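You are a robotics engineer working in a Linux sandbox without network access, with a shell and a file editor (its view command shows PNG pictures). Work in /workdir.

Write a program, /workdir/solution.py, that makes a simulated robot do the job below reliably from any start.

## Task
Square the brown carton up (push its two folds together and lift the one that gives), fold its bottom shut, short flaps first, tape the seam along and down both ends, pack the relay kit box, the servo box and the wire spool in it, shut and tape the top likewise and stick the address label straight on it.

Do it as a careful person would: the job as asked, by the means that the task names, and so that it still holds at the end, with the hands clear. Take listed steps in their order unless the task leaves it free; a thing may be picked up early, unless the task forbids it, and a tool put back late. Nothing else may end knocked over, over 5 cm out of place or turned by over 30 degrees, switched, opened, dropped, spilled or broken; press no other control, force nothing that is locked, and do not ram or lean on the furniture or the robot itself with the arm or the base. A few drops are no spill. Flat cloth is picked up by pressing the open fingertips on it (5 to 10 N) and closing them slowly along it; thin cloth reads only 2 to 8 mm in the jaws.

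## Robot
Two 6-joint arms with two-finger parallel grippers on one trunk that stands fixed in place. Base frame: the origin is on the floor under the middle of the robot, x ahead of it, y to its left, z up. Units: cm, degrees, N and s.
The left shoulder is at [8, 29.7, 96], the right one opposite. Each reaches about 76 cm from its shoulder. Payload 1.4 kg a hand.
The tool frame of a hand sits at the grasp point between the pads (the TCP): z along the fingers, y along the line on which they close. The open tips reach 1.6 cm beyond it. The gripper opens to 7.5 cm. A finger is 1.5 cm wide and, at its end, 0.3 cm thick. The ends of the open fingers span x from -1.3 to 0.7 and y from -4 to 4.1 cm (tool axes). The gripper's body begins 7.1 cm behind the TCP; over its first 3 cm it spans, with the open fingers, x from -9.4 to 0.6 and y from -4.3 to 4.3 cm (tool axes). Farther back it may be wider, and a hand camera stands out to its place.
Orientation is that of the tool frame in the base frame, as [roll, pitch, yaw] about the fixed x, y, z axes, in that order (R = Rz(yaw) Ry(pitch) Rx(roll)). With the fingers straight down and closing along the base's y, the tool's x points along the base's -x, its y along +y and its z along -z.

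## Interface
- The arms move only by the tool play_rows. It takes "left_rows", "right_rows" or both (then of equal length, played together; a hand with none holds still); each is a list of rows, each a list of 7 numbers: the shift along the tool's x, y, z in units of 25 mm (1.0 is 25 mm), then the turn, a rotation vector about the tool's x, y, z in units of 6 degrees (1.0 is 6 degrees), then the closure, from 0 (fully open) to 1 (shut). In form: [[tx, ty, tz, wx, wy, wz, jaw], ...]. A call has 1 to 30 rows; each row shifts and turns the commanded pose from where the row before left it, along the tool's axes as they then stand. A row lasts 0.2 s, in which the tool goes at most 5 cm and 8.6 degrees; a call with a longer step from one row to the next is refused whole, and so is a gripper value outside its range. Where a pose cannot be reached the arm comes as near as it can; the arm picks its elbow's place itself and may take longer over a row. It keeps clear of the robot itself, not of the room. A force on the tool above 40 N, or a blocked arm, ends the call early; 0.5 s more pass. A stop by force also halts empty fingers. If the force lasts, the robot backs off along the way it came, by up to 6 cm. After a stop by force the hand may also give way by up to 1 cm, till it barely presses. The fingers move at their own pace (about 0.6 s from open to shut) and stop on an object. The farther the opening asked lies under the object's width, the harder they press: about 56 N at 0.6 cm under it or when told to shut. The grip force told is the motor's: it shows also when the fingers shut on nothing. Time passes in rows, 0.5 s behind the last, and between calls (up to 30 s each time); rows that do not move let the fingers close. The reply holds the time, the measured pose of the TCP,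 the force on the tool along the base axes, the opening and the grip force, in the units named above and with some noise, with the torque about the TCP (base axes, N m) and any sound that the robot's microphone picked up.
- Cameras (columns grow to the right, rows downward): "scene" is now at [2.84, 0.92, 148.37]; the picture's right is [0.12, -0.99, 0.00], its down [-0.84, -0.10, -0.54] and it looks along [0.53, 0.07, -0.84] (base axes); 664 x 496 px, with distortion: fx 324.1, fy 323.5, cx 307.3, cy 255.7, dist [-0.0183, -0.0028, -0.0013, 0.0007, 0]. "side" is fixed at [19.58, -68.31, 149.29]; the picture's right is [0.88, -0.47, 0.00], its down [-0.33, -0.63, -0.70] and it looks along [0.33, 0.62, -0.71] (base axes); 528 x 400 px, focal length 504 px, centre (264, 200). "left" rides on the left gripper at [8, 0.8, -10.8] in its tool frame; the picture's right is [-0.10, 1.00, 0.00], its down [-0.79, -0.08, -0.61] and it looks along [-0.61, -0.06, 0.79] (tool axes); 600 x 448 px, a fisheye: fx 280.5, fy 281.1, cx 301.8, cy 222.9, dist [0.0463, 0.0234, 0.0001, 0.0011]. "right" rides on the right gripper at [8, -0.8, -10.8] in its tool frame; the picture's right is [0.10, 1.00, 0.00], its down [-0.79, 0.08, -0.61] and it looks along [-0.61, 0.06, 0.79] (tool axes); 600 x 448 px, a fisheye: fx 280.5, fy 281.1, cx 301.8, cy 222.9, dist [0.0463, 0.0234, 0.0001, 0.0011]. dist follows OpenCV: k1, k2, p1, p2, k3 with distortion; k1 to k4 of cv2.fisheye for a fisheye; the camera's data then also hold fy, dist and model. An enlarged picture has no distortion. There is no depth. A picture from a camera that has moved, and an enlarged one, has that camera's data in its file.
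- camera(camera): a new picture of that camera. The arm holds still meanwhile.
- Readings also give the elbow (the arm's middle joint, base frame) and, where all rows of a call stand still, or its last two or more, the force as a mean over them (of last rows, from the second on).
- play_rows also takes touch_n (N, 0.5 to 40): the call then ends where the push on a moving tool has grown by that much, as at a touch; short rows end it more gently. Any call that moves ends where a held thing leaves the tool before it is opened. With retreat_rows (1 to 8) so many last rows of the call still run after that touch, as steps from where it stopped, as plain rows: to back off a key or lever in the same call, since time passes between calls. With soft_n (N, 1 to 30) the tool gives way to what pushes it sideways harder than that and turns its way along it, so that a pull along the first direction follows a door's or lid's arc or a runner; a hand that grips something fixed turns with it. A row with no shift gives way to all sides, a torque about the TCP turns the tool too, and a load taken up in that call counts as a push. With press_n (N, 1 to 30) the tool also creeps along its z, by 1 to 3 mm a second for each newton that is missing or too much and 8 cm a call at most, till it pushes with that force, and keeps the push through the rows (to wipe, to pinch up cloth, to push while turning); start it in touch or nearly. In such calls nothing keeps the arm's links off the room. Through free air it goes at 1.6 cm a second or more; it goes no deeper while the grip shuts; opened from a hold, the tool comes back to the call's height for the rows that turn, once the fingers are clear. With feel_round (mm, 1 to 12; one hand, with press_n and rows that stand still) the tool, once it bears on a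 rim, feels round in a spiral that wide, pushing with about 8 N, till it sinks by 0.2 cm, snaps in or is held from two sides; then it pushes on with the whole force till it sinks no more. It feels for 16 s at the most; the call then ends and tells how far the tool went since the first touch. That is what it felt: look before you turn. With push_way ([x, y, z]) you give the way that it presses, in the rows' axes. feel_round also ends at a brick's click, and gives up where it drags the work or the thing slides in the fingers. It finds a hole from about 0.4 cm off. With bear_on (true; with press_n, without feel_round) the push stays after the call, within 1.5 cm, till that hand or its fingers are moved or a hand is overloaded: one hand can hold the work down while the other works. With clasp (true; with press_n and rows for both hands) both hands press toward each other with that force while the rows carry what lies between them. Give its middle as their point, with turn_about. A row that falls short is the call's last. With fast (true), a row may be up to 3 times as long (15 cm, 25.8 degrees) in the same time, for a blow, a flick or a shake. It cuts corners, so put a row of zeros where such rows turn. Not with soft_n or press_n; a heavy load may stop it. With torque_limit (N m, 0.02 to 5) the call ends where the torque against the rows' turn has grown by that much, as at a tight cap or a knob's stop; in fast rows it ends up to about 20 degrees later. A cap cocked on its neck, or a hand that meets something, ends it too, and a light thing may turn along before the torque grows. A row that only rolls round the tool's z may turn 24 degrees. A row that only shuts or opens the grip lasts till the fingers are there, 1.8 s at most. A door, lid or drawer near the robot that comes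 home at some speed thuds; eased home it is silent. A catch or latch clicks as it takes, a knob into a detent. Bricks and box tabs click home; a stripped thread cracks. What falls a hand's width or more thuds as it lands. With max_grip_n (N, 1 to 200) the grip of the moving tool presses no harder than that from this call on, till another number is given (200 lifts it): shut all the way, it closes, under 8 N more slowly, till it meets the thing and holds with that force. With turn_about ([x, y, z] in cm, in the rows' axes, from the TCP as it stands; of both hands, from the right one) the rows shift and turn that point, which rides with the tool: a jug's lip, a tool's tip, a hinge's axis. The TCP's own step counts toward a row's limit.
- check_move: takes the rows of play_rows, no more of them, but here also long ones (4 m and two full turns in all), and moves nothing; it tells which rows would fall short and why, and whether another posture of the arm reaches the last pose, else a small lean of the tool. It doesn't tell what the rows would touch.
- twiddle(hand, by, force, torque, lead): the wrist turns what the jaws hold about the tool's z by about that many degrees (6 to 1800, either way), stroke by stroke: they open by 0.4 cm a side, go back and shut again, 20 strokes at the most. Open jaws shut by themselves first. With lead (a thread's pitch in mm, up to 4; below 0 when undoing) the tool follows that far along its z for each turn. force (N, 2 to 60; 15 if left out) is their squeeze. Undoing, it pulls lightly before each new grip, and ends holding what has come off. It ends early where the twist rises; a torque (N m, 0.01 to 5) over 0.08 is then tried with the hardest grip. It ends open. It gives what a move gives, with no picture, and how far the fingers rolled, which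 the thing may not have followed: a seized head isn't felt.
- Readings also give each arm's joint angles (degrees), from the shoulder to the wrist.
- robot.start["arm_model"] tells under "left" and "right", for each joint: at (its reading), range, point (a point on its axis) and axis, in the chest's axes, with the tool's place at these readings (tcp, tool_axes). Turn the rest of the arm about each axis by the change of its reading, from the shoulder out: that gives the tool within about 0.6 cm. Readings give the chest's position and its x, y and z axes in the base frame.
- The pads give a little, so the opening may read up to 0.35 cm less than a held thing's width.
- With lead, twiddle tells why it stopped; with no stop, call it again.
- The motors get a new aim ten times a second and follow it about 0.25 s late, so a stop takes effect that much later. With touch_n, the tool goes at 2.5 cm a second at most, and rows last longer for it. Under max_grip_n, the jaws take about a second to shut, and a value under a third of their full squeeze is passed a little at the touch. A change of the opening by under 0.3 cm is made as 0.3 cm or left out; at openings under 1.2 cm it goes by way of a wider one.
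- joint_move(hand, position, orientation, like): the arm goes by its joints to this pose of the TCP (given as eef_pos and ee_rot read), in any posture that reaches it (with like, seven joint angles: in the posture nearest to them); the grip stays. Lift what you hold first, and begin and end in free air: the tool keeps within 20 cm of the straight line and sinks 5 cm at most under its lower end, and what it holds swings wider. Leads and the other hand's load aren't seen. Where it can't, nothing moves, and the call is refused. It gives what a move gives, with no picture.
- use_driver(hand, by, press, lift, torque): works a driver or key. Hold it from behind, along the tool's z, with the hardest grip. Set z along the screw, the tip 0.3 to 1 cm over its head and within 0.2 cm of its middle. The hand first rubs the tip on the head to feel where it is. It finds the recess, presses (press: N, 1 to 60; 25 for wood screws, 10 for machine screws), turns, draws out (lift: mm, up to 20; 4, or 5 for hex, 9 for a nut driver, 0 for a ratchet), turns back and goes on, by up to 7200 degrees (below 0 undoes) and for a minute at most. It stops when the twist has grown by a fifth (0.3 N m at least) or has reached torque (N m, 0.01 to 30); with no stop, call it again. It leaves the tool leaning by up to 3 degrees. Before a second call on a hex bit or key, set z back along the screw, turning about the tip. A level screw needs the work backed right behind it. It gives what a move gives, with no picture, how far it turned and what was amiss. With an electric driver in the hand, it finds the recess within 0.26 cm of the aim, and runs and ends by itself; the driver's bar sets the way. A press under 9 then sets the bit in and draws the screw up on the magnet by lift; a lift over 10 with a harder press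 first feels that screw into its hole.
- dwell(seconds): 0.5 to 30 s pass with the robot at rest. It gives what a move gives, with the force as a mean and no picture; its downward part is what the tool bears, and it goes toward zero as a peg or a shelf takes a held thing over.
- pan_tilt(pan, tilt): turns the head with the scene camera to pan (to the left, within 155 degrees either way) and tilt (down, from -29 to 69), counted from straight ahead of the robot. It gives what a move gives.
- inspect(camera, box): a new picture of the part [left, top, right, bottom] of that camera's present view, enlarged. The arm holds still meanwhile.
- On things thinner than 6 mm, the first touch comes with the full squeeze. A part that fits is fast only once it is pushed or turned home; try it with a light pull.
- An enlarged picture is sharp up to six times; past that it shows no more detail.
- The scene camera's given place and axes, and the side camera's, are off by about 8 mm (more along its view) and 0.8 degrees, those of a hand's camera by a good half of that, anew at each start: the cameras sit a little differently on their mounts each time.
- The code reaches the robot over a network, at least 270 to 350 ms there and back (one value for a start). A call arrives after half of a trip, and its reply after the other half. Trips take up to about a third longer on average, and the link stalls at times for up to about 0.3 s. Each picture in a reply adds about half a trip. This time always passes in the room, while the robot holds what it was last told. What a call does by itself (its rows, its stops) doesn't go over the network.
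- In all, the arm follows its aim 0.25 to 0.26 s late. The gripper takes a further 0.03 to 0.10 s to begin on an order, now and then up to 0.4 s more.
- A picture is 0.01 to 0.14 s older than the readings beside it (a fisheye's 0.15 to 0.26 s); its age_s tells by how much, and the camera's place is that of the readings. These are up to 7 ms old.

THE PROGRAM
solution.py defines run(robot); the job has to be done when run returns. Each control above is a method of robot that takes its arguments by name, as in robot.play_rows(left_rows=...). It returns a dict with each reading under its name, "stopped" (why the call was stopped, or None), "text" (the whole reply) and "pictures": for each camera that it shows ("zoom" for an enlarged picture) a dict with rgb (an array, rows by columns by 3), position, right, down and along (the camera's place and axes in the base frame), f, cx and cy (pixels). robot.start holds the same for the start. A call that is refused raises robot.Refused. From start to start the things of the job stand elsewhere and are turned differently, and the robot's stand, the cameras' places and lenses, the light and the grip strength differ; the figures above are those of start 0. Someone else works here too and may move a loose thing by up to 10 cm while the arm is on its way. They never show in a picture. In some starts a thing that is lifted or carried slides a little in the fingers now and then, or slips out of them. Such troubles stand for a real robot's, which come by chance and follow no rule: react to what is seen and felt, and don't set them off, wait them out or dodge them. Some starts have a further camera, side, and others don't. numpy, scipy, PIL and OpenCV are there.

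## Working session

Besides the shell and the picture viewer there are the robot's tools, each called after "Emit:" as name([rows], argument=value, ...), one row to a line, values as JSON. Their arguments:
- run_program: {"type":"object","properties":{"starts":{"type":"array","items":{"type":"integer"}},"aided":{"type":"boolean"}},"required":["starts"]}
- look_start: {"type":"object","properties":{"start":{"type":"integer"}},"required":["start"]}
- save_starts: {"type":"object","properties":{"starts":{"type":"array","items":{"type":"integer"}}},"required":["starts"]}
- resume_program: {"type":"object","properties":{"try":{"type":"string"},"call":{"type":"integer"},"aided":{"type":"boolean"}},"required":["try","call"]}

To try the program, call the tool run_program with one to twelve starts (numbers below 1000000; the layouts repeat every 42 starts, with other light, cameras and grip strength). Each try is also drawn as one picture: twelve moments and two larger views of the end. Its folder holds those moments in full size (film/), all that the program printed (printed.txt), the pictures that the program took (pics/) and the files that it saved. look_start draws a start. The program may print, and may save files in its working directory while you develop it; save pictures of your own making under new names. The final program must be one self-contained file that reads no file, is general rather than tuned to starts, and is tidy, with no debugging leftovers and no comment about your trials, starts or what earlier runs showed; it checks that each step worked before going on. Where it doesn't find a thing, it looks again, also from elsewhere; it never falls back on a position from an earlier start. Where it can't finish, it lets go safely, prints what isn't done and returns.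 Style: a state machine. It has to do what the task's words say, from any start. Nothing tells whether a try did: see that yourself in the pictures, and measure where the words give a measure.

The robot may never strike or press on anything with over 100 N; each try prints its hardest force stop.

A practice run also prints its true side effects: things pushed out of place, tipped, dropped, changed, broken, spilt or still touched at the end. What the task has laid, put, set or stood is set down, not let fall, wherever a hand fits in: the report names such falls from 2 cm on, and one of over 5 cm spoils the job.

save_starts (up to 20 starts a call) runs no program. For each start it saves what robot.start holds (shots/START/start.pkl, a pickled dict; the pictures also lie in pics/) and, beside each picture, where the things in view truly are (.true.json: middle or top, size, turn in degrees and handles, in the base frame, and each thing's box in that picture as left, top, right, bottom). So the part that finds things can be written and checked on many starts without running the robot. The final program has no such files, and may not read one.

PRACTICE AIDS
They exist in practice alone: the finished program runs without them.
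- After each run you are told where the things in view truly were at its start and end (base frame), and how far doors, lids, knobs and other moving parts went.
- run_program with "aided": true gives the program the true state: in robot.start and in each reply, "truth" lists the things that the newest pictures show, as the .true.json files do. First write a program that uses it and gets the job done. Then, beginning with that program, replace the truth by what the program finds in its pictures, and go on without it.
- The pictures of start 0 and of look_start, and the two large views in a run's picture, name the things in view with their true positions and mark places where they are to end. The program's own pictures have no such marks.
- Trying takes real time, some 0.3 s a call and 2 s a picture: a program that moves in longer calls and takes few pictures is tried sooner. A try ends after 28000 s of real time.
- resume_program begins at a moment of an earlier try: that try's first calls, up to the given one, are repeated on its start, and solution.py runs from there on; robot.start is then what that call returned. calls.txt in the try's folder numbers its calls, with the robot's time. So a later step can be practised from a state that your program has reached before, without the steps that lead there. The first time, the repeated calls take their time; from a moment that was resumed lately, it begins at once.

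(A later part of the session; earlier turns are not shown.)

```bash
cd /workdir; cat src/d_shot.py src/e_carton.py src/e_things.py
```

```text
# ---------------------------------------------------------------- pictures

TABLE = 74.0                                            # height of the table top
CUBE = np.stack(grid((-1, 1), (-1, 1), (-1, 1)), -1)
DIRECTIONS = np.stack([cos(np.arange(0, 360, 7.5)), sin(np.arange(0, 360, 7.5))])


def cuboid(half, centre=(0, 0, 0)):
    return CUBE * half + centre


def cylinder(radius, half, centre=(0, 0, 0)):
    a, z = grid(range(0, 360, 10), (-half, half))
    return np.stack([radius * cos(a), radius * sin(a), z], -1) + centre


def placed(points, place):
    """Points of a thing that stands on the table at (x, y, heading)."""
    return points @ rz(place[2]).T + vec(place[0], place[1], TABLE)


def disc(radius):
    size = 2 * max(1, int(round(radius))) + 1
    return cv2.getStructuringElement(cv2.MORPH_ELLIPSE, (size, size))


class Shot:
    """A picture with its camera; colours are log ratios against the grey of the table."""

    def __init__(self, picture, mount=np.zeros(6), grey=None):
        self.picture = picture
        self.height, self.width = picture['rgb'].shape[:2]
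        self.mounted(mount)
        self.focal, self.middle = vec(picture['f'], picture.get('fy', picture['f'])), vec(picture['cx'], picture['cy'])
        logs = np.log(cv2.GaussianBlur(picture['rgb'].astype(np.float32), (0, 0), 0.7) + 8)
        tones = np.stack([logs[..., 0] - logs[..., 1], logs[..., 2] - logs[..., 1], logs.mean(-1)], -1)
        if grey is None:
            some = tones[::4, ::4].reshape(-1, 3)
            some = some[(np.abs(some[:, 0] - 0.03) < 0.17) & (np.abs(some[:, 1] + 0.08) < 0.22)]
            grey = np.median(some[some[:, 2] >= np.median(some[:, 2])], 0)
        self.grey = grey
        self.red, self.blue, self.light = np.moveaxis(tones - grey, -1, 0)

    def mounted(self, mount):
        """Corrects the camera's given place by a shift and a turn in its own axes."""
        axes = np.array([self.picture[k] for k in ('right', 'down', 'along')], float)
        self.origin, self.axes = self.picture['position'] + mount[:3] @ axes, turn(mount[3:]).T @ axes
        return self

    def _bend(self, plane):
        model, k = self.picture.get('model'), self.picture.get('dist')
        r2 = (plane ** 2).sum(-1, keepdims=True)
        if model == 'fisheye':
            angle = np.arctan(np.sqrt(r2))
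            return plane * angle * np.polyval([*k[::-1], 1], angle ** 2) / np.maximum(np.sqrt(r2), 1e-9)
        if model == 'radial':
            r2, p = np.minimum(r2, 4), vec(k[3], k[2])
            return plane * (np.polyval([k[4], k[1], k[0], 1], r2) + 2 * (plane @ p)[..., None]) + r2 * p
        return plane

    def pixels(self, points):
        v = (points - self.origin) @ self.axes.T
        return self._bend(v[..., :2] / np.maximum(v[..., 2:], 1e-3)) * self.focal + self.middle

    def rays(self, pixels):
        plane = bent = (pixels - self.middle) / self.focal
        if self.picture.get('model') == 'fisheye':
            angle = radius = np.maximum(np.linalg.norm(bent, axis=-1, keepdims=True), 1e-9)
            for _ in range(12):
                angle = (angle + radius / np.polyval([*self.picture['dist'][::-1], 1], angle ** 2)) / 2
            plane = bent / radius * np.tan(np.minimum(angle, 1.5))
        else:
            for _ in range(5):
                plane = plane + bent - self._bend(plane)
        return unit(np.concatenate([plane, np.ones_like(plane[..., :1])], -1) @ self.axes)

    def shadow(self, points, z=TABLE):
        """Where the lines of sight through the points meet the level z."""
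        way = points - self.origin
        return (self.origin + way * (z - self.origin[2]) / np.minimum(way[..., 2:], -1e-3))[..., :2]

    def ground(self, pixels, z=TABLE):
        return self.shadow(self.origin + self.rays(pixels), z)

    def scale(self, points):
        """Pixels to the centimetre."""
        return self.focal[0] / np.linalg.norm(points - self.origin, axis=-1)

    def shows(self, points):
        pixels = self.pixels(points)
        return ((pixels > 1) & (pixels < (self.width - 2, self.height - 2))).all(-1)

    def sample(self, image, points, order=1):
        pixels = self.pixels(points)
        return ndimage.map_coordinates(image.astype(np.float32), [pixels[..., 1], pixels[..., 0]], order=order, mode='nearest')

    def area(self, points):
        """The mask of the convex outline of some points."""
        mask = np.zeros((self.height, self.width), np.uint8)
        pixels = np.clip(self.pixels(points), -3000, 3000).astype(np.int32)
        return cv2.fillConvexPoly(mask, cv2.convexHull(pixels), 1) > 0

    def covered(self, balls):
        mask = np.zeros((self.height, self.width), np.uint8)
        balls = balls[(balls[:, :3] - self.origin) @ self.axes[2] > 8]
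        for pixel, radius in zip(self.pixels(balls[:, :3]), 1.15 * balls[:, 3] * self.scale(balls[:, :3])):
            cv2.circle(mask, (int(pixel[0]), int(pixel[1])), int(radius), 1, -1)
        return mask > 0

    def colour(self, name):
        r, b, light = self.red, self.blue, self.light
        if name == 'card':
            return (r > 0.07) & (r < 0.28) & (r - b > 0.25) & (b > -0.45) & (b < -0.8 * r) & (light < 0.1)
        if name == 'tape':
            return (r > 0.26) & (b < -0.4) & (b > -1.0) & (r < 0.6)
        if name == 'red':
            return (r > 0.42) & (b > -0.3 * r - 0.1)
        if name == 'yellow':
            return (b < -0.5) & (r < 0.23)
        if name == 'blue':
            return b - r > 0.5
        if name == 'dark':
            return (light < -0.7) & (r - b < 0.2)
        return (np.abs(r) < 0.08) & (np.abs(b) < 0.12) & (light > -0.35)

    def blobs(self, mask, least, most, z=TABLE):
        """Outlines (in pixels) of the patches whose hulls cover so many square centimetres at the level z."""
        found = []
        for contour in cv2.findContours(mask.astype(np.uint8), cv2.RETR_EXTERNAL, cv2.CHAIN_APPROX_SIMPLE)[0]:
            if cv2.contourArea(contour) > 12:
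                pixels = contour[:, 0].astype(float)
                size = cv2.contourArea(cv2.convexHull(self.ground(pixels, z).astype(np.float32)))
                if least < size < most:
                    found.append((size, pixels))
        return [pixels for _, pixels in sorted(found, key=lambda blob: -blob[0])]

    def misfit(self, outline, points):
        """By how much the points stand out beyond an outline, in each direction."""
        grown = 0.5 / self.scale(points.mean(0))
        return (self.shadow(points) @ DIRECTIONS).max(0) - (self.ground(outline) @ DIRECTIONS).max(0) - grown

    def fit(self, outline, shape, headings):
        """The place (x, y, heading) at which a convex shape has this outline, and the misfit left."""
        seen = (self.ground(outline) @ DIRECTIONS).max(0) + 0.5 / self.scale(np.r_[self.ground(outline).mean(0), TABLE])
        middle = self.ground((outline.min(0) + outline.max(0)) / 2, TABLE + shape[:, 2].mean())

        def misfit(place):
            return (self.shadow(placed(shape, place)) @ DIRECTIONS).max(0) - seen

        starts = [np.r_[middle - (rz(a) @ shape.mean(0))[:2], a] for a in headings]
        best = optimize.least_squares(misfit, min(starts, key=lambda place: misfit(place).std()), loss='cauchy', f_scale=0.3)
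        return best.x, float(np.abs(best.fun).mean())


# ---------------------------------------------------------------- the carton

LENGTH, WIDTH, DEPTH, FLAP, BOARD = 21.0, 15.0, 10.1, 7.5, 0.33
LYING = np.array([X, Z, -Y]).T                          # on a long wall, the working end to the right of its heading


class Carton:
    """Four walls, hinged to a parallelogram, with four flaps at each end.

    Its x runs along the seam and its z to the end that is being worked on. Walls 0 and 2 are the long ones. `corner` is
    the angle at the first corner: 2 when flat, 90 when square. Flap angles are 0 when open and 90 when shut; row 0 of
    them belongs to the working end."""

    def __init__(self, place, lying=False, corner=90.0, flaps=np.zeros((2, 4))):
        self.place, self.lying, self.corner, self.flaps = np.array(place, float), lying, corner, np.array(flaps, float)
        self.R = rz(place[2]) @ (LYING if lying else np.eye(3))
        foot = DEPTH / 2 + (BOARD if self.flaps[1, 0] > 45 else FLAP)
        self.centre = vec(place[0], place[1], TABLE + (WIDTH / 2 * sin(corner) + BOARD if lying else foot))

    def but(self, **changes):
        return Carton(**{**dict(place=self.place, lying=self.lying, corner=self.corner, flaps=self.flaps), **changes})

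    def at(self, *local):
        return self.centre + self.R @ local

    def side(self, wall):
        """The middle of a wall's hinge plane, its direction, its outward normal and half its length."""
        across = vec(cos(self.corner), sin(self.corner), 0)
        way = self.R @ (X, across, -X, -across)[wall]
        middle = (-WIDTH * across, LENGTH * X, WIDTH * across, -LENGTH * X)[wall] / 2
        return self.at(*middle), way, np.cross(way, self.R[:, 2]), (LENGTH, WIDTH)[wall % 2] / 2

    def hinge(self, wall, end=0):
        return self.side(wall)[0] + (1 - 2 * end) * self.R[:, 2] * (DEPTH / 2 - BOARD * (wall % 2))

    def wall(self, wall):
        middle, way, out, half = self.side(wall)
        return Box(middle + out * BOARD / 2, [half, BOARD / 2, DEPTH / 2], np.c_[way, out, self.R[:, 2]])

    def flap(self, wall, end=0):
        """A flap as a box whose z runs from the hinge to the free edge."""
        _, way, out, half = self.side(wall)
        angle, up = self.flaps[end, wall], (1 - 2 * end) * self.R[:, 2]
        along, face = cos(angle) * up - sin(angle) * out, cos(angle) * out + sin(angle) * up
        return Box(self.hinge(wall, end) + along * FLAP / 2 + face * BOARD / 2, [half - 0.2 - 0.2 * (wall % 2), BOARD / 2, FLAP / 2],
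                   np.c_[way, face, along])

    def panels(self):
        return [self.wall(k) for k in range(4)] + [self.flap(k, end) for end in (0, 1) for k in range(4)]

    def points(self):
        return np.array([box.centre + (CUBE * box.half) @ box.R.T for box in self.panels()])

    def hull(self):
        local = (self.points().reshape(-1, 3) - self.centre) @ self.R
        return Box(self.at(*(local.max(0) + local.min(0)) / 2), np.ptp(local, axis=0) / 2, self.R)


# ---------------------------------------------------------------- finding the things on the table

ITEMS = {'relay kit box': ('blue', vec(4.1, 2.6, 1.5)), 'servo box': ('yellow', vec(3.2, 2.3, 1.7)),
         'wire spool': ('red', vec(2.6, 2.6, 1.6))}     # colour and half sizes
SPOOL = 'wire spool'
LABEL = vec(5.7, 3.8, 0)
FEED_HEIGHT = 7.5
LEAFLET = np.array([(x, y, z) for y in (-21, 21) for x, z in ((0, 0), (9.7, 26.5))], float)
HANDLE, ROLL = vec(6.2, 1.0, 2.0), vec(12.9, 1.45, 0)   # the gun, from the middle of its handle, x toward the nose
GUN_HEIGHT, ROLL_RADIUS = 2.9, 5.3


def best_of(fits, within):
    fits = [fit for fit in fits if fit[1] < within]
    return min(fits, key=lambda fit: fit[1])[0] if fits else None


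def closed(mask, radius):
    return cv2.morphologyEx(mask.astype(np.uint8), cv2.MORPH_CLOSE, disc(radius)) > 0


def opened(mask, radius):
    return cv2.morphologyEx(mask.astype(np.uint8), cv2.MORPH_OPEN, disc(radius)) > 0


def item_shape(name, floor=0.0):
    half = ITEMS[name][1]
    return (cylinder(half[0], half[2]) if name == SPOOL else cuboid(half)) + (floor + half[2]) * Z


def find_item(shot, name, floor=0.0, within=0.45):
    mask = shot.colour(ITEMS[name][0])
    if name == SPOOL:
        body = opened(closed(mask | shot.colour('dark'), 1), 1)
        parts = ndimage.label(body)[0]
        mask = body & np.isin(parts, np.flatnonzero(np.bincount(parts[mask], minlength=1) > 10))
    fits = [shot.fit(blob, item_shape(name, floor), range(0, 180, 15)) for blob in shot.blobs(closed(mask, 2), 12, 400)[:6]]
    return best_of(fits, within)


def find_label(shot):
    """The label on its feeder, heading away from its free end."""
    fits = []
    for feeder in shot.blobs(opened(shot.colour('dark'), 1), 110, 520):
        inside = cv2.fillConvexPoly(np.zeros_like(shot.light, np.uint8), cv2.convexHull(feeder.astype(np.int32)), 1) > 0
        radius = 0.45 * shot.scale(np.r_[shot.ground(feeder).mean(0), TABLE])
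        paper = opened(closed(inside & (shot.light > -0.35), radius), 2 * radius)
        for blob in shot.blobs(paper, 60, 120, TABLE + FEED_HEIGHT):
            place, misfit = shot.fit(blob, cuboid(LABEL, FEED_HEIGHT * Z), range(0, 180, 15))
            ends = [placed(cuboid(vec(5, 6, 3.75), vec(3.3, 0, 3.75)), place + vec(0, 0, a)) for a in (0, 180)]
            place[2] = wrap(place[2] + 180 * np.argmin([np.abs(shot.misfit(feeder, end)).mean() for end in ends]))
            fits.append((place, misfit))
    return best_of(fits, 0.45)


def find_gun(shot):
    """The tape gun lying on its side."""
    drum, grip = cylinder(ROLL_RADIUS, 2.4, ROLL + GUN_HEIGHT * Z), cuboid(HANDLE, GUN_HEIGHT * Z)
    fits = []
    for roll in shot.blobs(opened(shot.colour('tape'), 1), 80, 240):
        for handle in shot.blobs(opened(shot.colour('red'), 1), 20, 110):
            a, b = (shot.ground((blob.min(0) + blob.max(0)) / 2, TABLE + GUN_HEIGHT) for blob in (handle, roll))
            if 10 < np.linalg.norm(b - a) < 16:
                fit = optimize.least_squares(
                    lambda place: np.r_[shot.misfit(roll, placed(drum, place)), shot.misfit(handle, placed(grip, place))],
                    np.r_[a, heading(b - a) - heading(ROLL)], loss='cauchy', f_scale=0.3)
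                fits.append((fit.x, np.abs(fit.fun).mean()))
    return best_of(fits, 0.6)


def find_flat(shot):
    """The flat carton, heading from the fold that stays down to the fold that lifts."""
    mask = shot.colour('card')
    radius = shot.scale(np.r_[shot.ground(vec(shot.width, shot.height) / 2), TABLE])
    shape = Carton(vec(0, 0, 0), True, 2).points().reshape(-1, 3) - TABLE * Z
    fits = [shot.fit(blob, shape, range(0, 180, 10)) for blob in shot.blobs(opened(closed(mask, 0.5 * radius), 1), 600, 1300)]
    place = best_of(fits, 0.8)
    if place is not None:
        x, y = grid(np.arange(1.5, 4.6, 0.15), np.r_[-11.5:-6:0.5, 6.5:12:0.5])
        slots = [shot.sample(shot.light, placed(np.stack([-x, y, 0 * x + 1], -1), place + vec(0, 0, a))) for a in (0, 180)]
        place[2] = wrap(place[2] + 180 * np.argmin([slot.reshape(-1, 22).min(0).mean() for slot in slots]))
    return place


def find_leaflet(shot, known):
    """The foot of the leaflet: the largest patch of print outside the `known` mask."""
    busy = cv2.morphologyEx(shot.light.astype(np.float32), cv2.MORPH_GRADIENT, np.ones((3, 3))) > 0.13
    radius = shot.scale(np.r_[shot.ground(vec(shot.width, shot.height) / 2), TABLE])
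    paper = closed(shot.light > -0.3, radius)
    blobs = shot.blobs(opened(closed(busy & paper & ~known, 3 * radius), 4 * radius), 700, 6000)
    if not blobs:
        return None
    away = heading(shot.ground(blobs[0]).mean(0))
    return shot.fit(blobs[0], LEAFLET, away + np.arange(-40, 41, 10))[0]
```

```bash
cd /workdir; cat dev/d.py dev/ex.py dev/mock.py dev/surv.py tools/build.py; cat solution.py | tail -60
```

```text
"""development helpers on top of prog.py"""
import sys,os,glob,pickle,time
sys.path[:0]=['/workdir/dev','/workdir/tools']
from prog import *
import prog, cam as _cam
np.set_printoptions(precision=2,suppress=True,linewidth=170,legacy='1.25')
A=vec
def startno():
    m=re.search(r'start(\d+)',os.getcwd()); return int(m.group(1)) if m else 0
def sig(r): return np.r_[r['time_s']/5,r['left_eef_pos'],r['right_eef_pos'],r['left_grip_width'],r['right_grip_width']]
def saved(r):
    best=(.6,None)
    for f in sorted(glob.glob('/workdir/runs/*_start%d/state2.pkl'%startno())):
        with open(f,'rb') as fh:
            while True:
                try: e=pickle.load(fh)
                except EOFError: break
                d=np.abs(e[0]-sig(r)).max()
                if d<=best[0]+1e-6: best=(d,e[1])
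    return best[1]
ENV11=dict(table=Box([55,-10,64],[30,60,10]),feeder=Box([57.5,12.5,77.8],[7.2,6,3.8]),roll=Box([49.1,-43.6,77],[5.3,5.3,3],corner=5.3),handle=Box([36.6,-47.2,76.5],[6.3,1.1,2.5]),
 nose=Box([57,-47,77],[4.5,3,2.8]),relay=Box([50.6,24.2,75.5],[4.1,2.6,1.5],rz(-28)),servo=Box([30.6,17.1,75.7],[3.2,2.3,1.7],rz(8)),spool=Box([39.3,26,75.6],[2.6,2.6,1.6]),
 leaflet=Box([80,-21,84],[10,21,10]),wall=Box([40,70,100],[100,12,100]))
class Dev(Arms):
    def __init__(s,robot):
        s.env=dict(ENV11); s.mem={}; s.n=0
        Arms.__init__(s,robot,lambda:list(s.env.values()))
        s.jaw={h:(1.0 if s.reply[h+'_grip_force']>3 else float(np.clip(1-s.opening(h)/7.5,0,1))) for h in HANDS}
        if s.reply['time_s']>0:
            e=saved(s.reply)
            if e: s.aim,s.jaw,s.load,s.env,s.mem=e
            else: print('NO SAVED STATE')
    def play(s,paths,jaws=None,*a,**kw):
        for h,P in paths.items():
            m=inverse(h,np.array([p for p,_ in P]),np.array([R for _,R in P]))[1].min()
            if m<1: print('MARGIN',h,round(m,1))
        ok=Arms.play(s,paths,jaws,*a,**kw)
        if not ok and 'as was asked' not in (s.reply['stopped'] or ''): print('STOP',(s.reply['stopped'] or [l for l in s.reply['text'].split('\n') if 'reach' in l][0])[:170])
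        for l in s.reply['text'].split('\n'):
            if 'sound' in l or 'hear' in l: print('  |',l[:150])
        with open('state2.pkl','ab') as f: pickle.dump((sig(s.reply),(s.aim,s.jaw,s.load,s.env,s.mem)),f)
        return ok
    def show(s,tag,hands=HANDS):
        for h in ([hands] if isinstance(hands,str) else hands):
            p,R=s.pose(h); c,C=s.aim[h]
            print(tag,h[0],'t=%.0f'%s.reply['time_s'],'tip',s.point(h),'err',p-c,rotvec(R@C.T).round(1),'F',s.reply[h+'_force'],'w',s.opening(h))
    def truth(s,tag,cams=('scene',),full=(),quiet=False):
        T={}
        for c in cams:
            s.pic=s.robot.camera(camera=c)
            for t in s.pic.get('truth',[]): T[t['name']]=t
        o=tag
        for n,t in sorted(T.items()):
            if 'now' in t and abs(t['now'])>1.5 and n not in('brown carton back wall','brown carton right wall'): o+=' %s:%.0f'%(''.join(w[0] for w in n.split()[2:]),t['now'])
        l,r=T.get('brown carton left wall'),T.get('brown carton right wall')
        if l and r:
            c=(np.array(l['centre'])+r['centre'])/2; d=unit(np.array(l['centre'])-r['centre']); a=unit(np.array(l['axis']))
            o+=' c %s ax %s L %.0f Lz %.2f'%(c.round(1),a,heading(d),d[2]); s.mem['c']=(c,a,d)
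            Rb=np.c_[a,d,np.cross(a,d)]; s.env['carton']=Box(c,[12.7,10.9,7.9],Rb)
        elif 'brown carton' in T: o+=' C %s'%T['brown carton']['centre']
        known=('brown carton','relay','servo','wire','address','label f','leaflet','red tape gun')
        for n,t in T.items():
            if not n.startswith(known) or (full and n.startswith(full)): o+='\n     '+' '.join(str(v) for k,v in t.items() if k not in('box','size'))
        if not quiet: print(o)
        s.T=T; s.mem['T']=T; return s.mem.get('c')
    def zoom(s,c,P,rad):
        pic=s.robot.camera(camera=c)['pictures'][c]
        u=_cam.project(pic,np.array(P,float)); r=rad*pic['f']/np.linalg.norm(np.array(P)-pic['position']); Hh,W=pic['rgb'].shape[:2]
        return s.robot.inspect(camera=c,box=[int(v) for v in [max(0,u[0]-r),max(0,u[1]-r*.75),min(W,u[0]+r),min(Hh,u[1]+r*.75)]])
from d import *
def others(b): return [v for k,v in b.env.items() if k!='carton']
def park(b,hands=HANDS):
    for h in hands: b.travel(h,tip_at(A(32,28*SIGN[h],101),pointing(-20*SIGN[h],60)))
def yaw_by_flap(b,c1,psi1,ks=(0,90,180,270),ztop=99.1):
    c,a,d=b.truth('pre',quiet=True); psi0=heading(-d)
    t=np.linspace(0,1,5); F=rz(psi0+(psi1-psi0)*t); Cc=c+(A(*c1,c[2])-c)*t[:,None]
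    best=(-9,)
    for h in HANDS:
        k,al,lean,fl=grid(ks,(-3,0,3),range(-60,61,10),(0,180))
        half=np.where(k%180==0,10.8,7.8); G=rz(k-90)
        P=(G@np.stack([al,half,0*k+ztop-1.7-c[2]],-1)[...,None])[...,0]; Rl=G@ry(lean)@DOWN@rz(fl)
        p=Cc[None]+np.einsum('tij,nj->nti',F,P); R=F[None]@Rl[:,None]
        r=np.minimum(np.minimum(room_for(h,p,R,others(b),3),room_for(h,p[:,:1],R[:,:1],[b.env['carton']],3,skip=22)),2)-np.abs(lean)/100; i=r.argmax(); print(h,r[i],k[i],al[i],lean[i],fl[i])
        if r[i]>best[0]: best=(r[i],h,p[i],R[i])
    _,h,p,R=best
    b.travel(h,(p[0]-4.5*R[0][:,2],R[0]),jaw=.5); b.line(h,(p[0],R[0]),step=1.5); b.grip(h,1)
    b.line(h,*zip(p+[0,0,.2],R),step=1.5); b.grip(h,.6); b.line(h,(p[-1]-4*R[-1][:,2]+[0,0,2],R[-1])); b.mem['c']=(Cc[-1],a,-rz(psi1)@X); b.env['carton']=Box(Cc[-1],[10.9,7.9,12.7],rz(psi1)); return b.truth('yawed')
def arc(hinge,n,ang,r=5.5):
    ang=np.array(ang,float)[:,None]; return hinge+r*(cos(ang)*Z-sin(ang)*n)+.4*(cos(ang)*n+sin(ang)*Z)
def choose(b,h,P,n,boxes,lean=.3):
    yaw,pit,roll=grid(range(-180,180,15),range(30,91,10),range(-90,91,30)); R=pointing(yaw,pit,roll)
    ok=R[:,:,2]@n<-lean; yaw,pit,roll,R=yaw[ok],pit[ok],roll[ok],R[ok]
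    r=room_for(h,P[None]-(R@TIP)[:,None],R[:,None],others(b)+boxes,0,skip=8)
    i=r.argmax(); print(h,round(r[i],1),yaw[i],pit[i],roll[i]); return R[i]
BETA=20; UG=3.
def gripR(beta=BETA,flip=-1):
    z=A(sin(beta),0,-cos(beta)); y=A(0,flip,0); return np.c_[np.cross(y,z),y,z]
GB=np.array([(x,0,0,2) for x in (-4.5,-1.5)]+[(12.6+3*cos(a),3.2+3*sin(a),0,2.9) for a in range(0,360,60)]+[(19.5,-1,0,2.6),(23.45,-2.2,1.5,1.3),(23.45,-2.2,-1.5,1.3)],float)
def gload(): return np.c_[(GB[:,:3]-[UG,0,0])@gripR(),GB[:,3]]
ROLLER=A(23.45-UG,-2.2,0)@gripR(); COG=A(12-UG,1.5,0)@gripR()
def gunG(psi,e): return rz(psi)@ry(e)@rx(90)
def gun(P,psi,e): R=gunG(psi,e)@gripR(); return A(*P)-R@ROLLER,R
def gcmd(P,psi,e,f=(0,0,0),W=4.2):
    return pressing('right',pressing('right',gun(P,psi,e),[0,0,W],COG),f,ROLLER)
def gtrue(b):
    t=b.T.get('red tape gun')
    if not t: return None
    d=np.array(t['centre'])-t['handles'][0]; e=np.degrees(np.arctan2(-d[2],np.hypot(d[0],d[1])))+10.8
    return np.array(t['handles'][0])+gunG(t['yaw'],e)@A(23.45,-2.2,0),t['yaw'],round(e),t['tilt']
def gmeas(b):
    p,R=b.pose('right'); G=R@gripR().T; return p+R@ROLLER,round(heading(np.cross(Z,G[:,2]))),round(np.degrees(np.arctan2(-G[2,0],G[2,1]))),round(np.degrees(np.arcsin(G[2,2])))
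def get_gun(b):
    h='right'; roll=A(49.1,-43.6,76.6); P=lambda yaw:(roll+rz(yaw)@A(-9.2,-3.2,0),pointing(yaw,90))
    p,R=P(2); b.travel(h,(p+[0,0,6],R),jaw=.2); b.line(h,(p,R),step=1.5); b.grip(h,1)
    b.line(h,*[(P(y)[0]+[0,0,.5],P(y)[1]) for y in (2,20,40,57)],step=1.5); b.line(h,P(57)); b.grip(h,.2); b.shift(h,[0,0,8])
    for k in ('roll','handle','nose'): b.env.pop(k)
    b.truth('turned',('scene','side'),quiet=True); t=b.T.get('red tape gun',dict(yaw=53,handles=[[44.5,-55.2,76.9]])); G=rz(t['yaw']+4); p=np.array(t['handles'][0])+G@[2.8,-.3,-.2]; R=G@gripR()
    b.travel(h,(p-7*R[:,2],R)); b.line(h,(p,R),step=1.5); print('gun',b.grip(h,1)); b.load[h]=gload(); b.shift(h,[0,0,10],step=1.5)

def panel(hinge,n,ang,half,ln=7.5):
    u=cos(ang)*Z-sin(ang)*n; w=np.cross(Z,n); return Box(hinge+u*ln/2,[half,ln/2,.17],np.c_[w,u,np.cross(w,u)])
def choose2(b,h,hinge,n,half,angs,r,boxes):
    yaw,pit,roll=grid(range(-180,180,15),range(30,91,10),range(-105,106,15)); R=pointing(yaw,pit,roll); sc=np.full(len(R),3.); P=arc(hinge,n,angs,r)
    for x,an in zip(P,angs):
        k=np.flatnonzero(sc>0); p=(x-R[k]@TIP)[:,None]; B=others(b)+boxes+[panel(hinge,n,an,half)]
        q,m=inverse(h,p[:,0],R[k]); ok=m>0; sc[k[~ok]]=-1; k=k[ok]; S=arm_balls(h,q[ok])
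        sc[k]=np.minimum.reduce([sc[k],m[ok]/6,gap(S[:,22:],B),3*gap(S[:,8:22],B)+.5])
    i=sc.argmax(); print(h,round(sc[i],1),yaw[i],pit[i],roll[i]); return R[i]
def fold_long(b,ztop=91.5):
    c,a,d=b.truth('pre',quiet=True); top=A(c[0],c[1],ztop); w=np.cross(Z,d); w*=np.sign(w[1])
    H={h:top+SIGN[h]*w*7.6+[0,0,.25] for h in HANDS}; N={h:SIGN[h]*w for h in HANDS}; R={}
    for h in HANDS:
        B=[Box(top+[0,0,-5],[10.5,7.5,5],np.c_[d,w,Z]),Box(top-N[h]*11,[30,10,40],np.c_[d,w,Z])]
        R[h]=choose2(b,h,H[h],N[h],10.5,[-20,0,45,90],5,B)
        b.travel(h,tip_at(arc(H[h],N[h],[-20])[0]+N[h],R[h]),jaw=1)
    def go(*ang,**k): b.follow([{h:tip_at(arc(H[h],N[h],[x],5)[0],R[h]) for h in HANDS} for x in ang],step=1.2,**k)
    go(-5,20); go(45); b.truth('45'); b.show('45'); go(70,88,96); b.robot.dwell(seconds=15); b.truth('long down'); b.show('down'); go(60,30,0); b.truth('long back')

def pinch(b,s,ztop=91.5,wd=2.2,hold=3):
    c,a,d=b.truth('pre',quiet=True); w=np.cross(Z,d); top=A(c[0],c[1],ztop); F=np.c_[d,w,Z]; n=s*d; hinge=top+n*10.6; best=(-9,)
    longs=[Box(top+k*7.65*w+[0,0,-1],[10.5,.2,8.7],F) for k in (1,-1)]
    for h in HANDS:
        off,lean,fl=grid(np.arange(-5,5.1,.5),range(-25,26,5),(0,180)); R=F@rx(lean)@DOWN@rz(90+fl)
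        P=np.stack([hinge-n*1.8+[0,0,3],hinge-n*1.8+[0,0,-3],hinge-n*.7+[0,0,-3]]); p=P[None]+off[:,None,None]*w-(R@TIP)[:,None]
        r=room_for(h,p,R[:,None],others(b)+longs,7); i=r.argmax()
        if r[i]>best[0]: best=(r[i],h,p[i],R[i],off[i],lean[i],fl[i])
    r,h,p,R=best[:4]; print(h,r,best[4:])
    b.travel(h,(p[0]+[0,0,5],R),jaw=.05) if inverse(h,p[0]+[0,0,5],R)[1]>0 else b.travel(h,(p[0],R),jaw=.05)
    b.line(h,(p[0],R),(p[1],R),step=1.2); b.truth('in')
    b.line(h,(p[2],R),step=.15,jaw=1-wd/7.5,jaws_over=(0,1)); b.robot.dwell(seconds=hold); b.truth('pinched'); b.show('p',h)
    b.line(h,(p[1],R),step=.3,jaw=.05,jaws_over=(0,1)); b.line(h,(p[0]+[0,0,1],R),step=1.5); b.truth('out')

def gtrue(b):
    t=b.T.get('red tape gun')
    if not t: return None
    H=np.array(t['handles'][0]); d=np.array(t['centre'])-H; G0=b.pose('right')[1]@gripR().T
    def res(v):
        G=turn(v)@G0; hd=A(cos(t['yaw']),sin(t['yaw']),0)
        return np.r_[(G@A(9.4,1.8,0)-d)/.05,(G[2,2]-cos(t['tilt']))/.006,np.cross(hd,G[:,0])[2]/.006,v/10]
    G=turn(optimize.least_squares(res,np.zeros(3)).x)@G0
    return H+G@A(23.45,-2.94,0),round(heading(np.cross(Z,G[:,2]))),round(np.degrees(np.arctan2(-G[2,0],G[2,1]))),round(np.degrees(np.arcsin(G[2,2])))

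def put_gun(b,yaw=57,H=(44.5,-55.2,76.9)):
    h='right'; G=rz(yaw); p=A(*H)+G@[2.8,-.3,-.2]; R=G@gripR(); up=lambda z,W=4.2:pressing(h,(p+[0,0,z],R),[0,0,W],COG)
    b.travel(h,up(9)); b.line(h,up(2.5),step=1.); b.line(h,up(0,2),up(-.2,0),step=.4); b.show('gun down',h); b.grip(h,.2); b.load[h]=(); b.line(h,(p-8*R[:,2],R),step=1.5)
    b.truth('gun',('scene','side'),quiet=True); t=b.T.get('red tape gun'); print(t)
    if t:
        G=rz(t['yaw']); H=np.array(t['handles'][0]); b.env.update(roll=Box(H+G@A(12.6,3.2,0),[5.3,5.3,3],corner=5.3),handle=Box(H,[6.3,1.1,2.5],G),nose=Box(H+G@A(20.5,-1,0),[4.5,3,2.8],G))
"""dry run of solution.py from a saved state: python3 dev/mock.py RUNDIR [time_s]"""
import sys,os,pickle,runpy,json,glob,tempfile
sys.path.insert(0,'/workdir/dev')
import d
from d import *
run=sys.argv[1]; E=[]
with open(run+'/state2.pkl','rb') as fh:
    while True:
        try: E.append(pickle.load(fh))
        except EOFError: break
e=E[-1] if len(sys.argv)<3 else min(E,key=lambda e:abs(e[0][0]*5-float(sys.argv[2])))
T0=dict(e[1][4].get('T',{}))
class Robot:
    class Refused(Exception): pass
    def __init__(s):
        s.P=dict(e[1][0]); s.j=dict(e[1][1]); s.t=1; s.start=s.rep()
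    def rep(s):
        r=dict(time_s=s.t,stopped=None,text='',pictures={})
        for h in HANDS:
            r[h+'_eef_pos']=list(s.P[h][0]); r[h+'_ee_rot']=list(Rotation.from_matrix(s.P[h][1]).as_euler('xyz',degrees=True)); r[h+'_grip_width']=7.5*(1-s.j[h]); r[h+'_grip_force']=0; r[h+'_force']=[0,0,0]; r[h+'_torque']=[0,0,0]
        return r
    def play_rows(s,**k):
        for h in HANDS:
            for w in k.get(h+'_rows',[]):
                assert np.linalg.norm(w[:3])<=2.001 and np.linalg.norm(w[3:6])<=8.6/6,w
                p,R=s.P[h]; s.P[h]=(p+R@w[:3]*2.5,R@turn(np.array(w[3:6])*6)); s.j[h]=w[6]; s.t+=.2
        return s.rep()
    def dwell(s,seconds): return s.rep()
    def camera(s,camera): return dict(truth=[t for t in T0.values() if 'carton' not in t['name']],pictures={})
d.saved=lambda r:e[1]; d.Dev.zoom=lambda *a:None
if 'T' not in e[1][4]: e[1][4]['T']={}
os.chdir(tempfile.mkdtemp())
runpy.run_path('/workdir/solution.py')['run'](Robot())
import pickle,glob,numpy as np
S=[7,9,21,26,27,3,14,33,40,18,31,37]
def log(s): return pickle.load(open(f'/workdir/runs/050_start{s}/log.pkl','rb'))
def truth(s):
    T={}
    for e in log(s):
        for t in e[2] or []: T.setdefault(t['name'],t)
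    return T
import sys; sys.path[:0]=['/workdir/tools','/workdir/dev']
import cam
from prog import *
def corners(t):
    s=np.array(t['size'])/2; G=np.array(grid((-1,1),(-1,1),(-1,1))).T*s
    return G@rz(t['yaw']).T+t['centre']
def moved(pic,v):
    p=dict(pic); R=turn(v[3:]); p['position']=pic['position']+v[:3]
    for k in('right','down','along'): p[k]=R@pic[k]
    return p
def true_cam(entries,prior=(2,2),names=('relay kit box','servo box','address label','brown carton','label feeder','wire spool')):
    def res(v):
        o=[]
        for pic,truth in entries:
            p=moved(pic,v); H,W=pic['rgb'].shape[:2]
            for t in truth or []:
                if t['name'] in names and 'box' in t:
                    u=cam.project(p,corners(t)); b=np.r_[u.min(0),u.max(0)]; B=np.array(t['box'],float)
                    ok=(B>1)&(B<[W-2,H-2,W-2,H-2])
                    o+=list(((b-B)*ok))
        return np.r_[o,v[:3]/prior[0]*.5,v[3:]/prior[1]*.5]
    r=optimize.least_squares(res,np.zeros(6),loss='soft_l1')
    return r.x,r.fun[:-6]
def solve_cam(shot,T):
    """true mount from true things"""
    obs=[]
    for n in ITEMS:
        if n in T and n!=SPOOL:
            P=placed(item_shape(n),[*T[n]['centre'][:2],T[n]['yaw']]); B=shot.blobs(closed(shot.colour(ITEMS[n][0]),2),12,400)
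            if B and find_item(shot,n) is not None and shot.shows(P).all(): obs.append((B[0],P))
    t=T['brown carton']; c=Carton(np.r_[(t['centre']+rz(t['yaw'])@[7.5,0,0])[:2],t['yaw']],True,2); P=c.points().reshape(-1,3)
    B=shot.blobs(opened(closed(shot.colour('card'),3),1),600,1300); obs.append((B[0],P))
    t=T['address label']; P=placed(cuboid(LABEL,7.5*Z),[*t['centre'][:2],t['yaw']+90]); m=shot.area(placed(cuboid(LABEL+2,7.5*Z),find_label(shot)))
    dk=shot.blobs(opened(shot.colour('dark'),1)&shot.area(placed(cuboid(LABEL+6,4*Z),find_label(shot))),100,600)[0]; ins=cv2.fillConvexPoly(np.zeros_like(shot.light, np.uint8), cv2.convexHull(dk.astype(np.int32)), 1) > 0
    B=shot.blobs(opened(closed(ins&(shot.light>-.35),2),2),60,120,81.5); obs.append((B[0],P))
    def res(v):
        shot.mounted(v); o=[shot.misfit(b,P) for b,P in obs]
        return np.r_[np.concatenate([(x-np.median(x)*(len(P)<20)) for x,(b,P) in zip(o,obs)]),v*.3]
    r=optimize.least_squares(res,np.zeros(6),loss='soft_l1',f_scale=.15); shot.mounted(r.x)
    return r.x,[shot.misfit(b,P) for b,P in obs]
import glob,sys
s=''.join(open(f).read() for f in sorted(glob.glob('/workdir/src/*.py'))).rstrip()+'\n'
open('/workdir/dev/prog.py','w').write(s)
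if len(sys.argv)>1: open('/workdir/solution.py','w').write(s)
print(len(s.split('\n')),'lines')
import sys; sys.path.insert(0,'/workdir/dev')
from d import *
def run(robot):
    b=Arms(robot,lambda:[]); log=[]
    def keep(tag,r):
        log.append((tag,{h:b.pose(h) for h in HANDS},r.get('truth'),r['pictures']))
    def joints(Q,jaw=None):
        q0={h:inverse(h,*b.aim[h])[0] for h in Q}
        for n in range(4,90):
            P={h:list(zip(*forward(h,np.linspace(q0[h],Q[h],n+1))[2:])) for h in Q}
            if all(steps_between(u,v,4.5,8.2)==1 for h in Q for u,v in zip(P[h],P[h][1:])): break
        ok=b.play({h:P[h][1:] for h in Q},None if jaw is None else {h:jaw for h in Q})
        if not ok: print('stop',b.reply['stopped'],b.reply['text'][:200])
    print([k for k in robot.start if k not in('text','pictures','truth','arm_model')],robot.start['head pan, tilt'] if 'head pan, tilt' in robot.start else '')
    HIGH=A(0,-10,60,35,90,0)
    joints({h:HIGH for h in HANDS})
    r=robot.camera(camera='scene'); keep('scene',r); pic=r['pictures']['scene']; Hh,W=pic['rgb'].shape[:2]
    keep('zoom',robot.inspect(camera='scene',box=[W//2-190,Hh//2-140,W//2+190,Hh//2+140]))
    def zoom(tag,P,rad):
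        u=_c.project(pic,P); r=rad*pic['f']/np.linalg.norm(P-pic['position'])
        keep(tag,robot.inspect(camera='scene',box=[int(v) for v in [max(0,u[0]-r),max(0,u[1]-r*.75),min(W,u[0]+r),min(Hh,u[1]+r*.75)]]))
    import cam as _c
    for k,(x,y,z,yaw,pit,roll) in enumerate([(45,7,88,-35,30,0),(36,6,87,-50,45,0),(42,12,88,-25,85,0)]):
        joints({h:inverse(h,*tip_at(A(x,y*SIGN[h]-3,z),pointing(yaw*SIGN[h],pit,roll)))[0] for h in HANDS},1. if k<2 else 0.)
        b.play({h:[b.aim[h]]*3 for h in HANDS})
        zoom('tips%d'%k,A(x,-3,z),20)
        if k!=1:
            for h in HANDS: keep('%s%d'%(h,k),robot.camera(camera=h))
    pickle.dump(log,open('log.pkl','wb'))
    joints({h:HIGH for h in HANDS}); robot.pan_tilt(pan=150,tilt=-25)
```

```bash
cd /workdir; cat dev/t_static.py; for r in 020 028; do echo "=== $r"; sed -n '1,200p' runs/${r}_start11/solution.py; done
```

```text
import sys; sys.path[:0]=['/workdir/dev']
from surv import *
np.set_printoptions(precision=2,suppress=True,linewidth=170,legacy='1.25')
import time
ims=[]
for s in S:
    L=log(s); T=truth(s); t0=time.time(); shot=Shot(L[0][3]['scene']); im=shot.picture['rgb'][:,:,::-1].copy(); o='%d'%s
    def draw(P):
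        cv2.polylines(im,[cv2.convexHull(shot.pixels(P).astype(np.int32))],True,(0,255,0))
    def cmp(n,p,t,per):
        global o
        if p is None: o+=' %s NONE'%n
        elif t: o+=' %s %s'%(n,np.r_[p[:2]-t['centre'][:2],wrap(p[2]-t['yaw'],per)].round(1))
    known=np.zeros(im.shape[:2],bool)
    for n in ITEMS:
        p=find_item(shot,n); cmp(n[:3],p,T.get(n),180 if n!=SPOOL else 1e-3)
        if p is not None: draw(placed(item_shape(n),p))
    p=find_label(shot); t=T.get('address label'); cmp('lab',p,t and dict(t,yaw=t['yaw']+90),360)
    if p is not None: draw(placed(cuboid(LABEL,7.5*Z),p)); known|=shot.area(placed(cuboid(vec(9,8,4),vec(2,0,4)),p))
    p=find_gun(shot); cmp('gun',p if p is None else np.r_[placed(vec(9.5,1.15,0),p)[:2],p[2]-4],T.get('red tape gun'),360)
    if p is not None: draw(placed(cuboid(HANDLE,2.9*Z),p)); draw(placed(cylinder(5.3,2.4,ROLL+2.9*Z),p)); known|=shot.area(placed(cuboid(vec(17,7,3),vec(9,2,3)),p))
    p=find_flat(shot); cmp('flat',p if p is None else np.r_[placed(vec(-7.5,0,0),p)[:2],p[2]],T.get('brown carton'),360)
    if p is not None: P=Carton(p,True,2).points().reshape(-1,3); draw(P); known|=shot.area(P)
    p=find_leaflet(shot,known); o+=' leaf %s'%(p if p is None else p.round(0))
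    if p is not None: draw(placed(LEAFLET,p))
    print(o,'%.1fs'%(time.time()-t0)); ims.append(cv2.resize(im[:400,50:610],(470,336)))
cv2.imwrite('/workdir/view/m.png',np.vstack([np.hstack(ims[i:i+3]) for i in range(0,12,3)]))
=== 020
import sys; sys.path.insert(0,'/workdir/dev')
from lib0 import *
from coll import *
TIP=np.array([0,0,1.6])
def face(d,tip,tilt,lean=30):
    R=mat([d*tilt,0,0])@mat([0,-lean,0])@frame([0,0,-1],[-1,0,0]); return np.array(tip)-R@TIP,R
def aim(tip,yaw,pitch,roll=0):
    R=mat([0,0,yaw])@mat([0,pitch-90,0])@frame([0,0,-1],[1,0,0])@mat([0,0,roll]); return np.array(tip)-R@TIP,R
def aim(tip,yaw,pitch,roll=0):
    R=mat([0,0,yaw])@mat([0,pitch-90,0])@frame([0,0,-1],[-1,0,0])@mat([0,0,180+roll]); return np.array(tip)-R@TIP,R
def aim(tip,yaw,pitch,roll=0):
    R=mat([0,0,yaw])@mat([0,pitch-90,0])@RPY([180,0,180])@mat([0,0,roll]); return np.array(tip)-R@TIP,R
def run(robot):
    b=Bot(robot)
    def tp(h): return b.pose(h)[0]+b.pose(h)[1]@TIP
    rel(b,'left',[0,1,3]); b.go('left',*aim([27,4,82],-30,45,90))
    b.go('left',*aim([30,-5,78],-30,45,90)); b.go('left',*aim([35,-6.5,76],-30,45,90))
    touch(b,'left',[0,0,-1],3,8); b.show('pin',['left'])
    b.go('right',*face(1,[36,-34,88],8,20))
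    rel(b,'left',[-8,-6,0],step=1); T=tr(b,'dragged')
    rel(b,'left',[0,0,-.6]); b.show('pin',['left'])
    c=T['brown carton']['centre']; B=np.array([c[0],c[1]-10.5,74.3])
    def arc(t): return B+15.5*np.array([0,-np.cos(np.radians(t)),np.sin(np.radians(t))])+[0,0,-1.2]
    b.go('right',*face(1,arc(60)+[0,-2,0],8,20))
    for t in (70,90,105,120):
        b.go('right',*face(1,arc(t),8,20),step=1); tr(b,'%d %s'%(t,b.r['right_force']))
    for t in (135,150,160):
        b.go('right',*face(1,B+14*np.array([0,-np.cos(np.radians(t)),np.sin(np.radians(t))])+[0,-.4,0],8,20),step=1); tr(b,'%d %s'%(t,b.r['right_force']))
        if b.r['stopped']: break
    b.go('right',*face(1,arc(60)+[0,-2,3],8,20),step=1.5); tr(b,'free')
if __name__=='__main__':
    print(aim([0,0,0],0,45)[1],RPY([180,0,180]))
    for p in ([27,4,82],[35,-6.5,74.4],[27,-12.5,74.4]): print(clear('left',*aim(p,-30,45,90),0,ENV11),clear('left',*aim(p,-30,45,-90),0,ENV11))
=== 028
import sys; sys.path.insert(0,'/workdir/dev')
from d import *
def C(h,c,phi,half,t,side=45,p0=35,roll=-45):
    s=SIGN[h]; return tip_at(A(*c)+rz(phi)@Y*s*half,rz(phi)@ry(p0+t)@pointing(-s*side,0,s*roll))
def run(robot):
    b=Dev(robot); b.jaw={h:1. for h in HANDS}
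    c,a,d=b.truth('start'); phi=heading(d)-90
    def both(*S,**k): b.follow([{h:C(h,*s) for h in HANDS} for s in S],**k)
    def W(): return round(np.linalg.norm(b.point('left')-b.point('right')),2)
    for h in HANDS: t=time.time(); b.travel(h,C(h,c+[0,0,3],phi,14,0)); print(time.time()-t)
    both((c+[0,0,.3],phi,12,0)); b.truth('near')
    both((c+[0,0,.3],phi,9.3,0),step=.5); b.truth('sq %s'%W()); b.show('sq')
    c1=A(43,-12,90.5)
    both((c1,-8,9.3,0),step=1.5); b.truth('lift %s'%W()); b.show('lift')
    for t in (25,50,75):
        both((c1,-8,9.3,t-12),(c1,-8,9.3,t),step=1.5); b.truth('rot%d %s'%(t,W()))
    both((A(43,-12,86.5),-8,9.3,75),step=1); b.truth('down'); b.show('down')
    both((A(43,-12,86.5),-8,13,75),step=1); b.truth('free')
    both((A(40,-12,96),-8,16,55)); b.truth('free')
```

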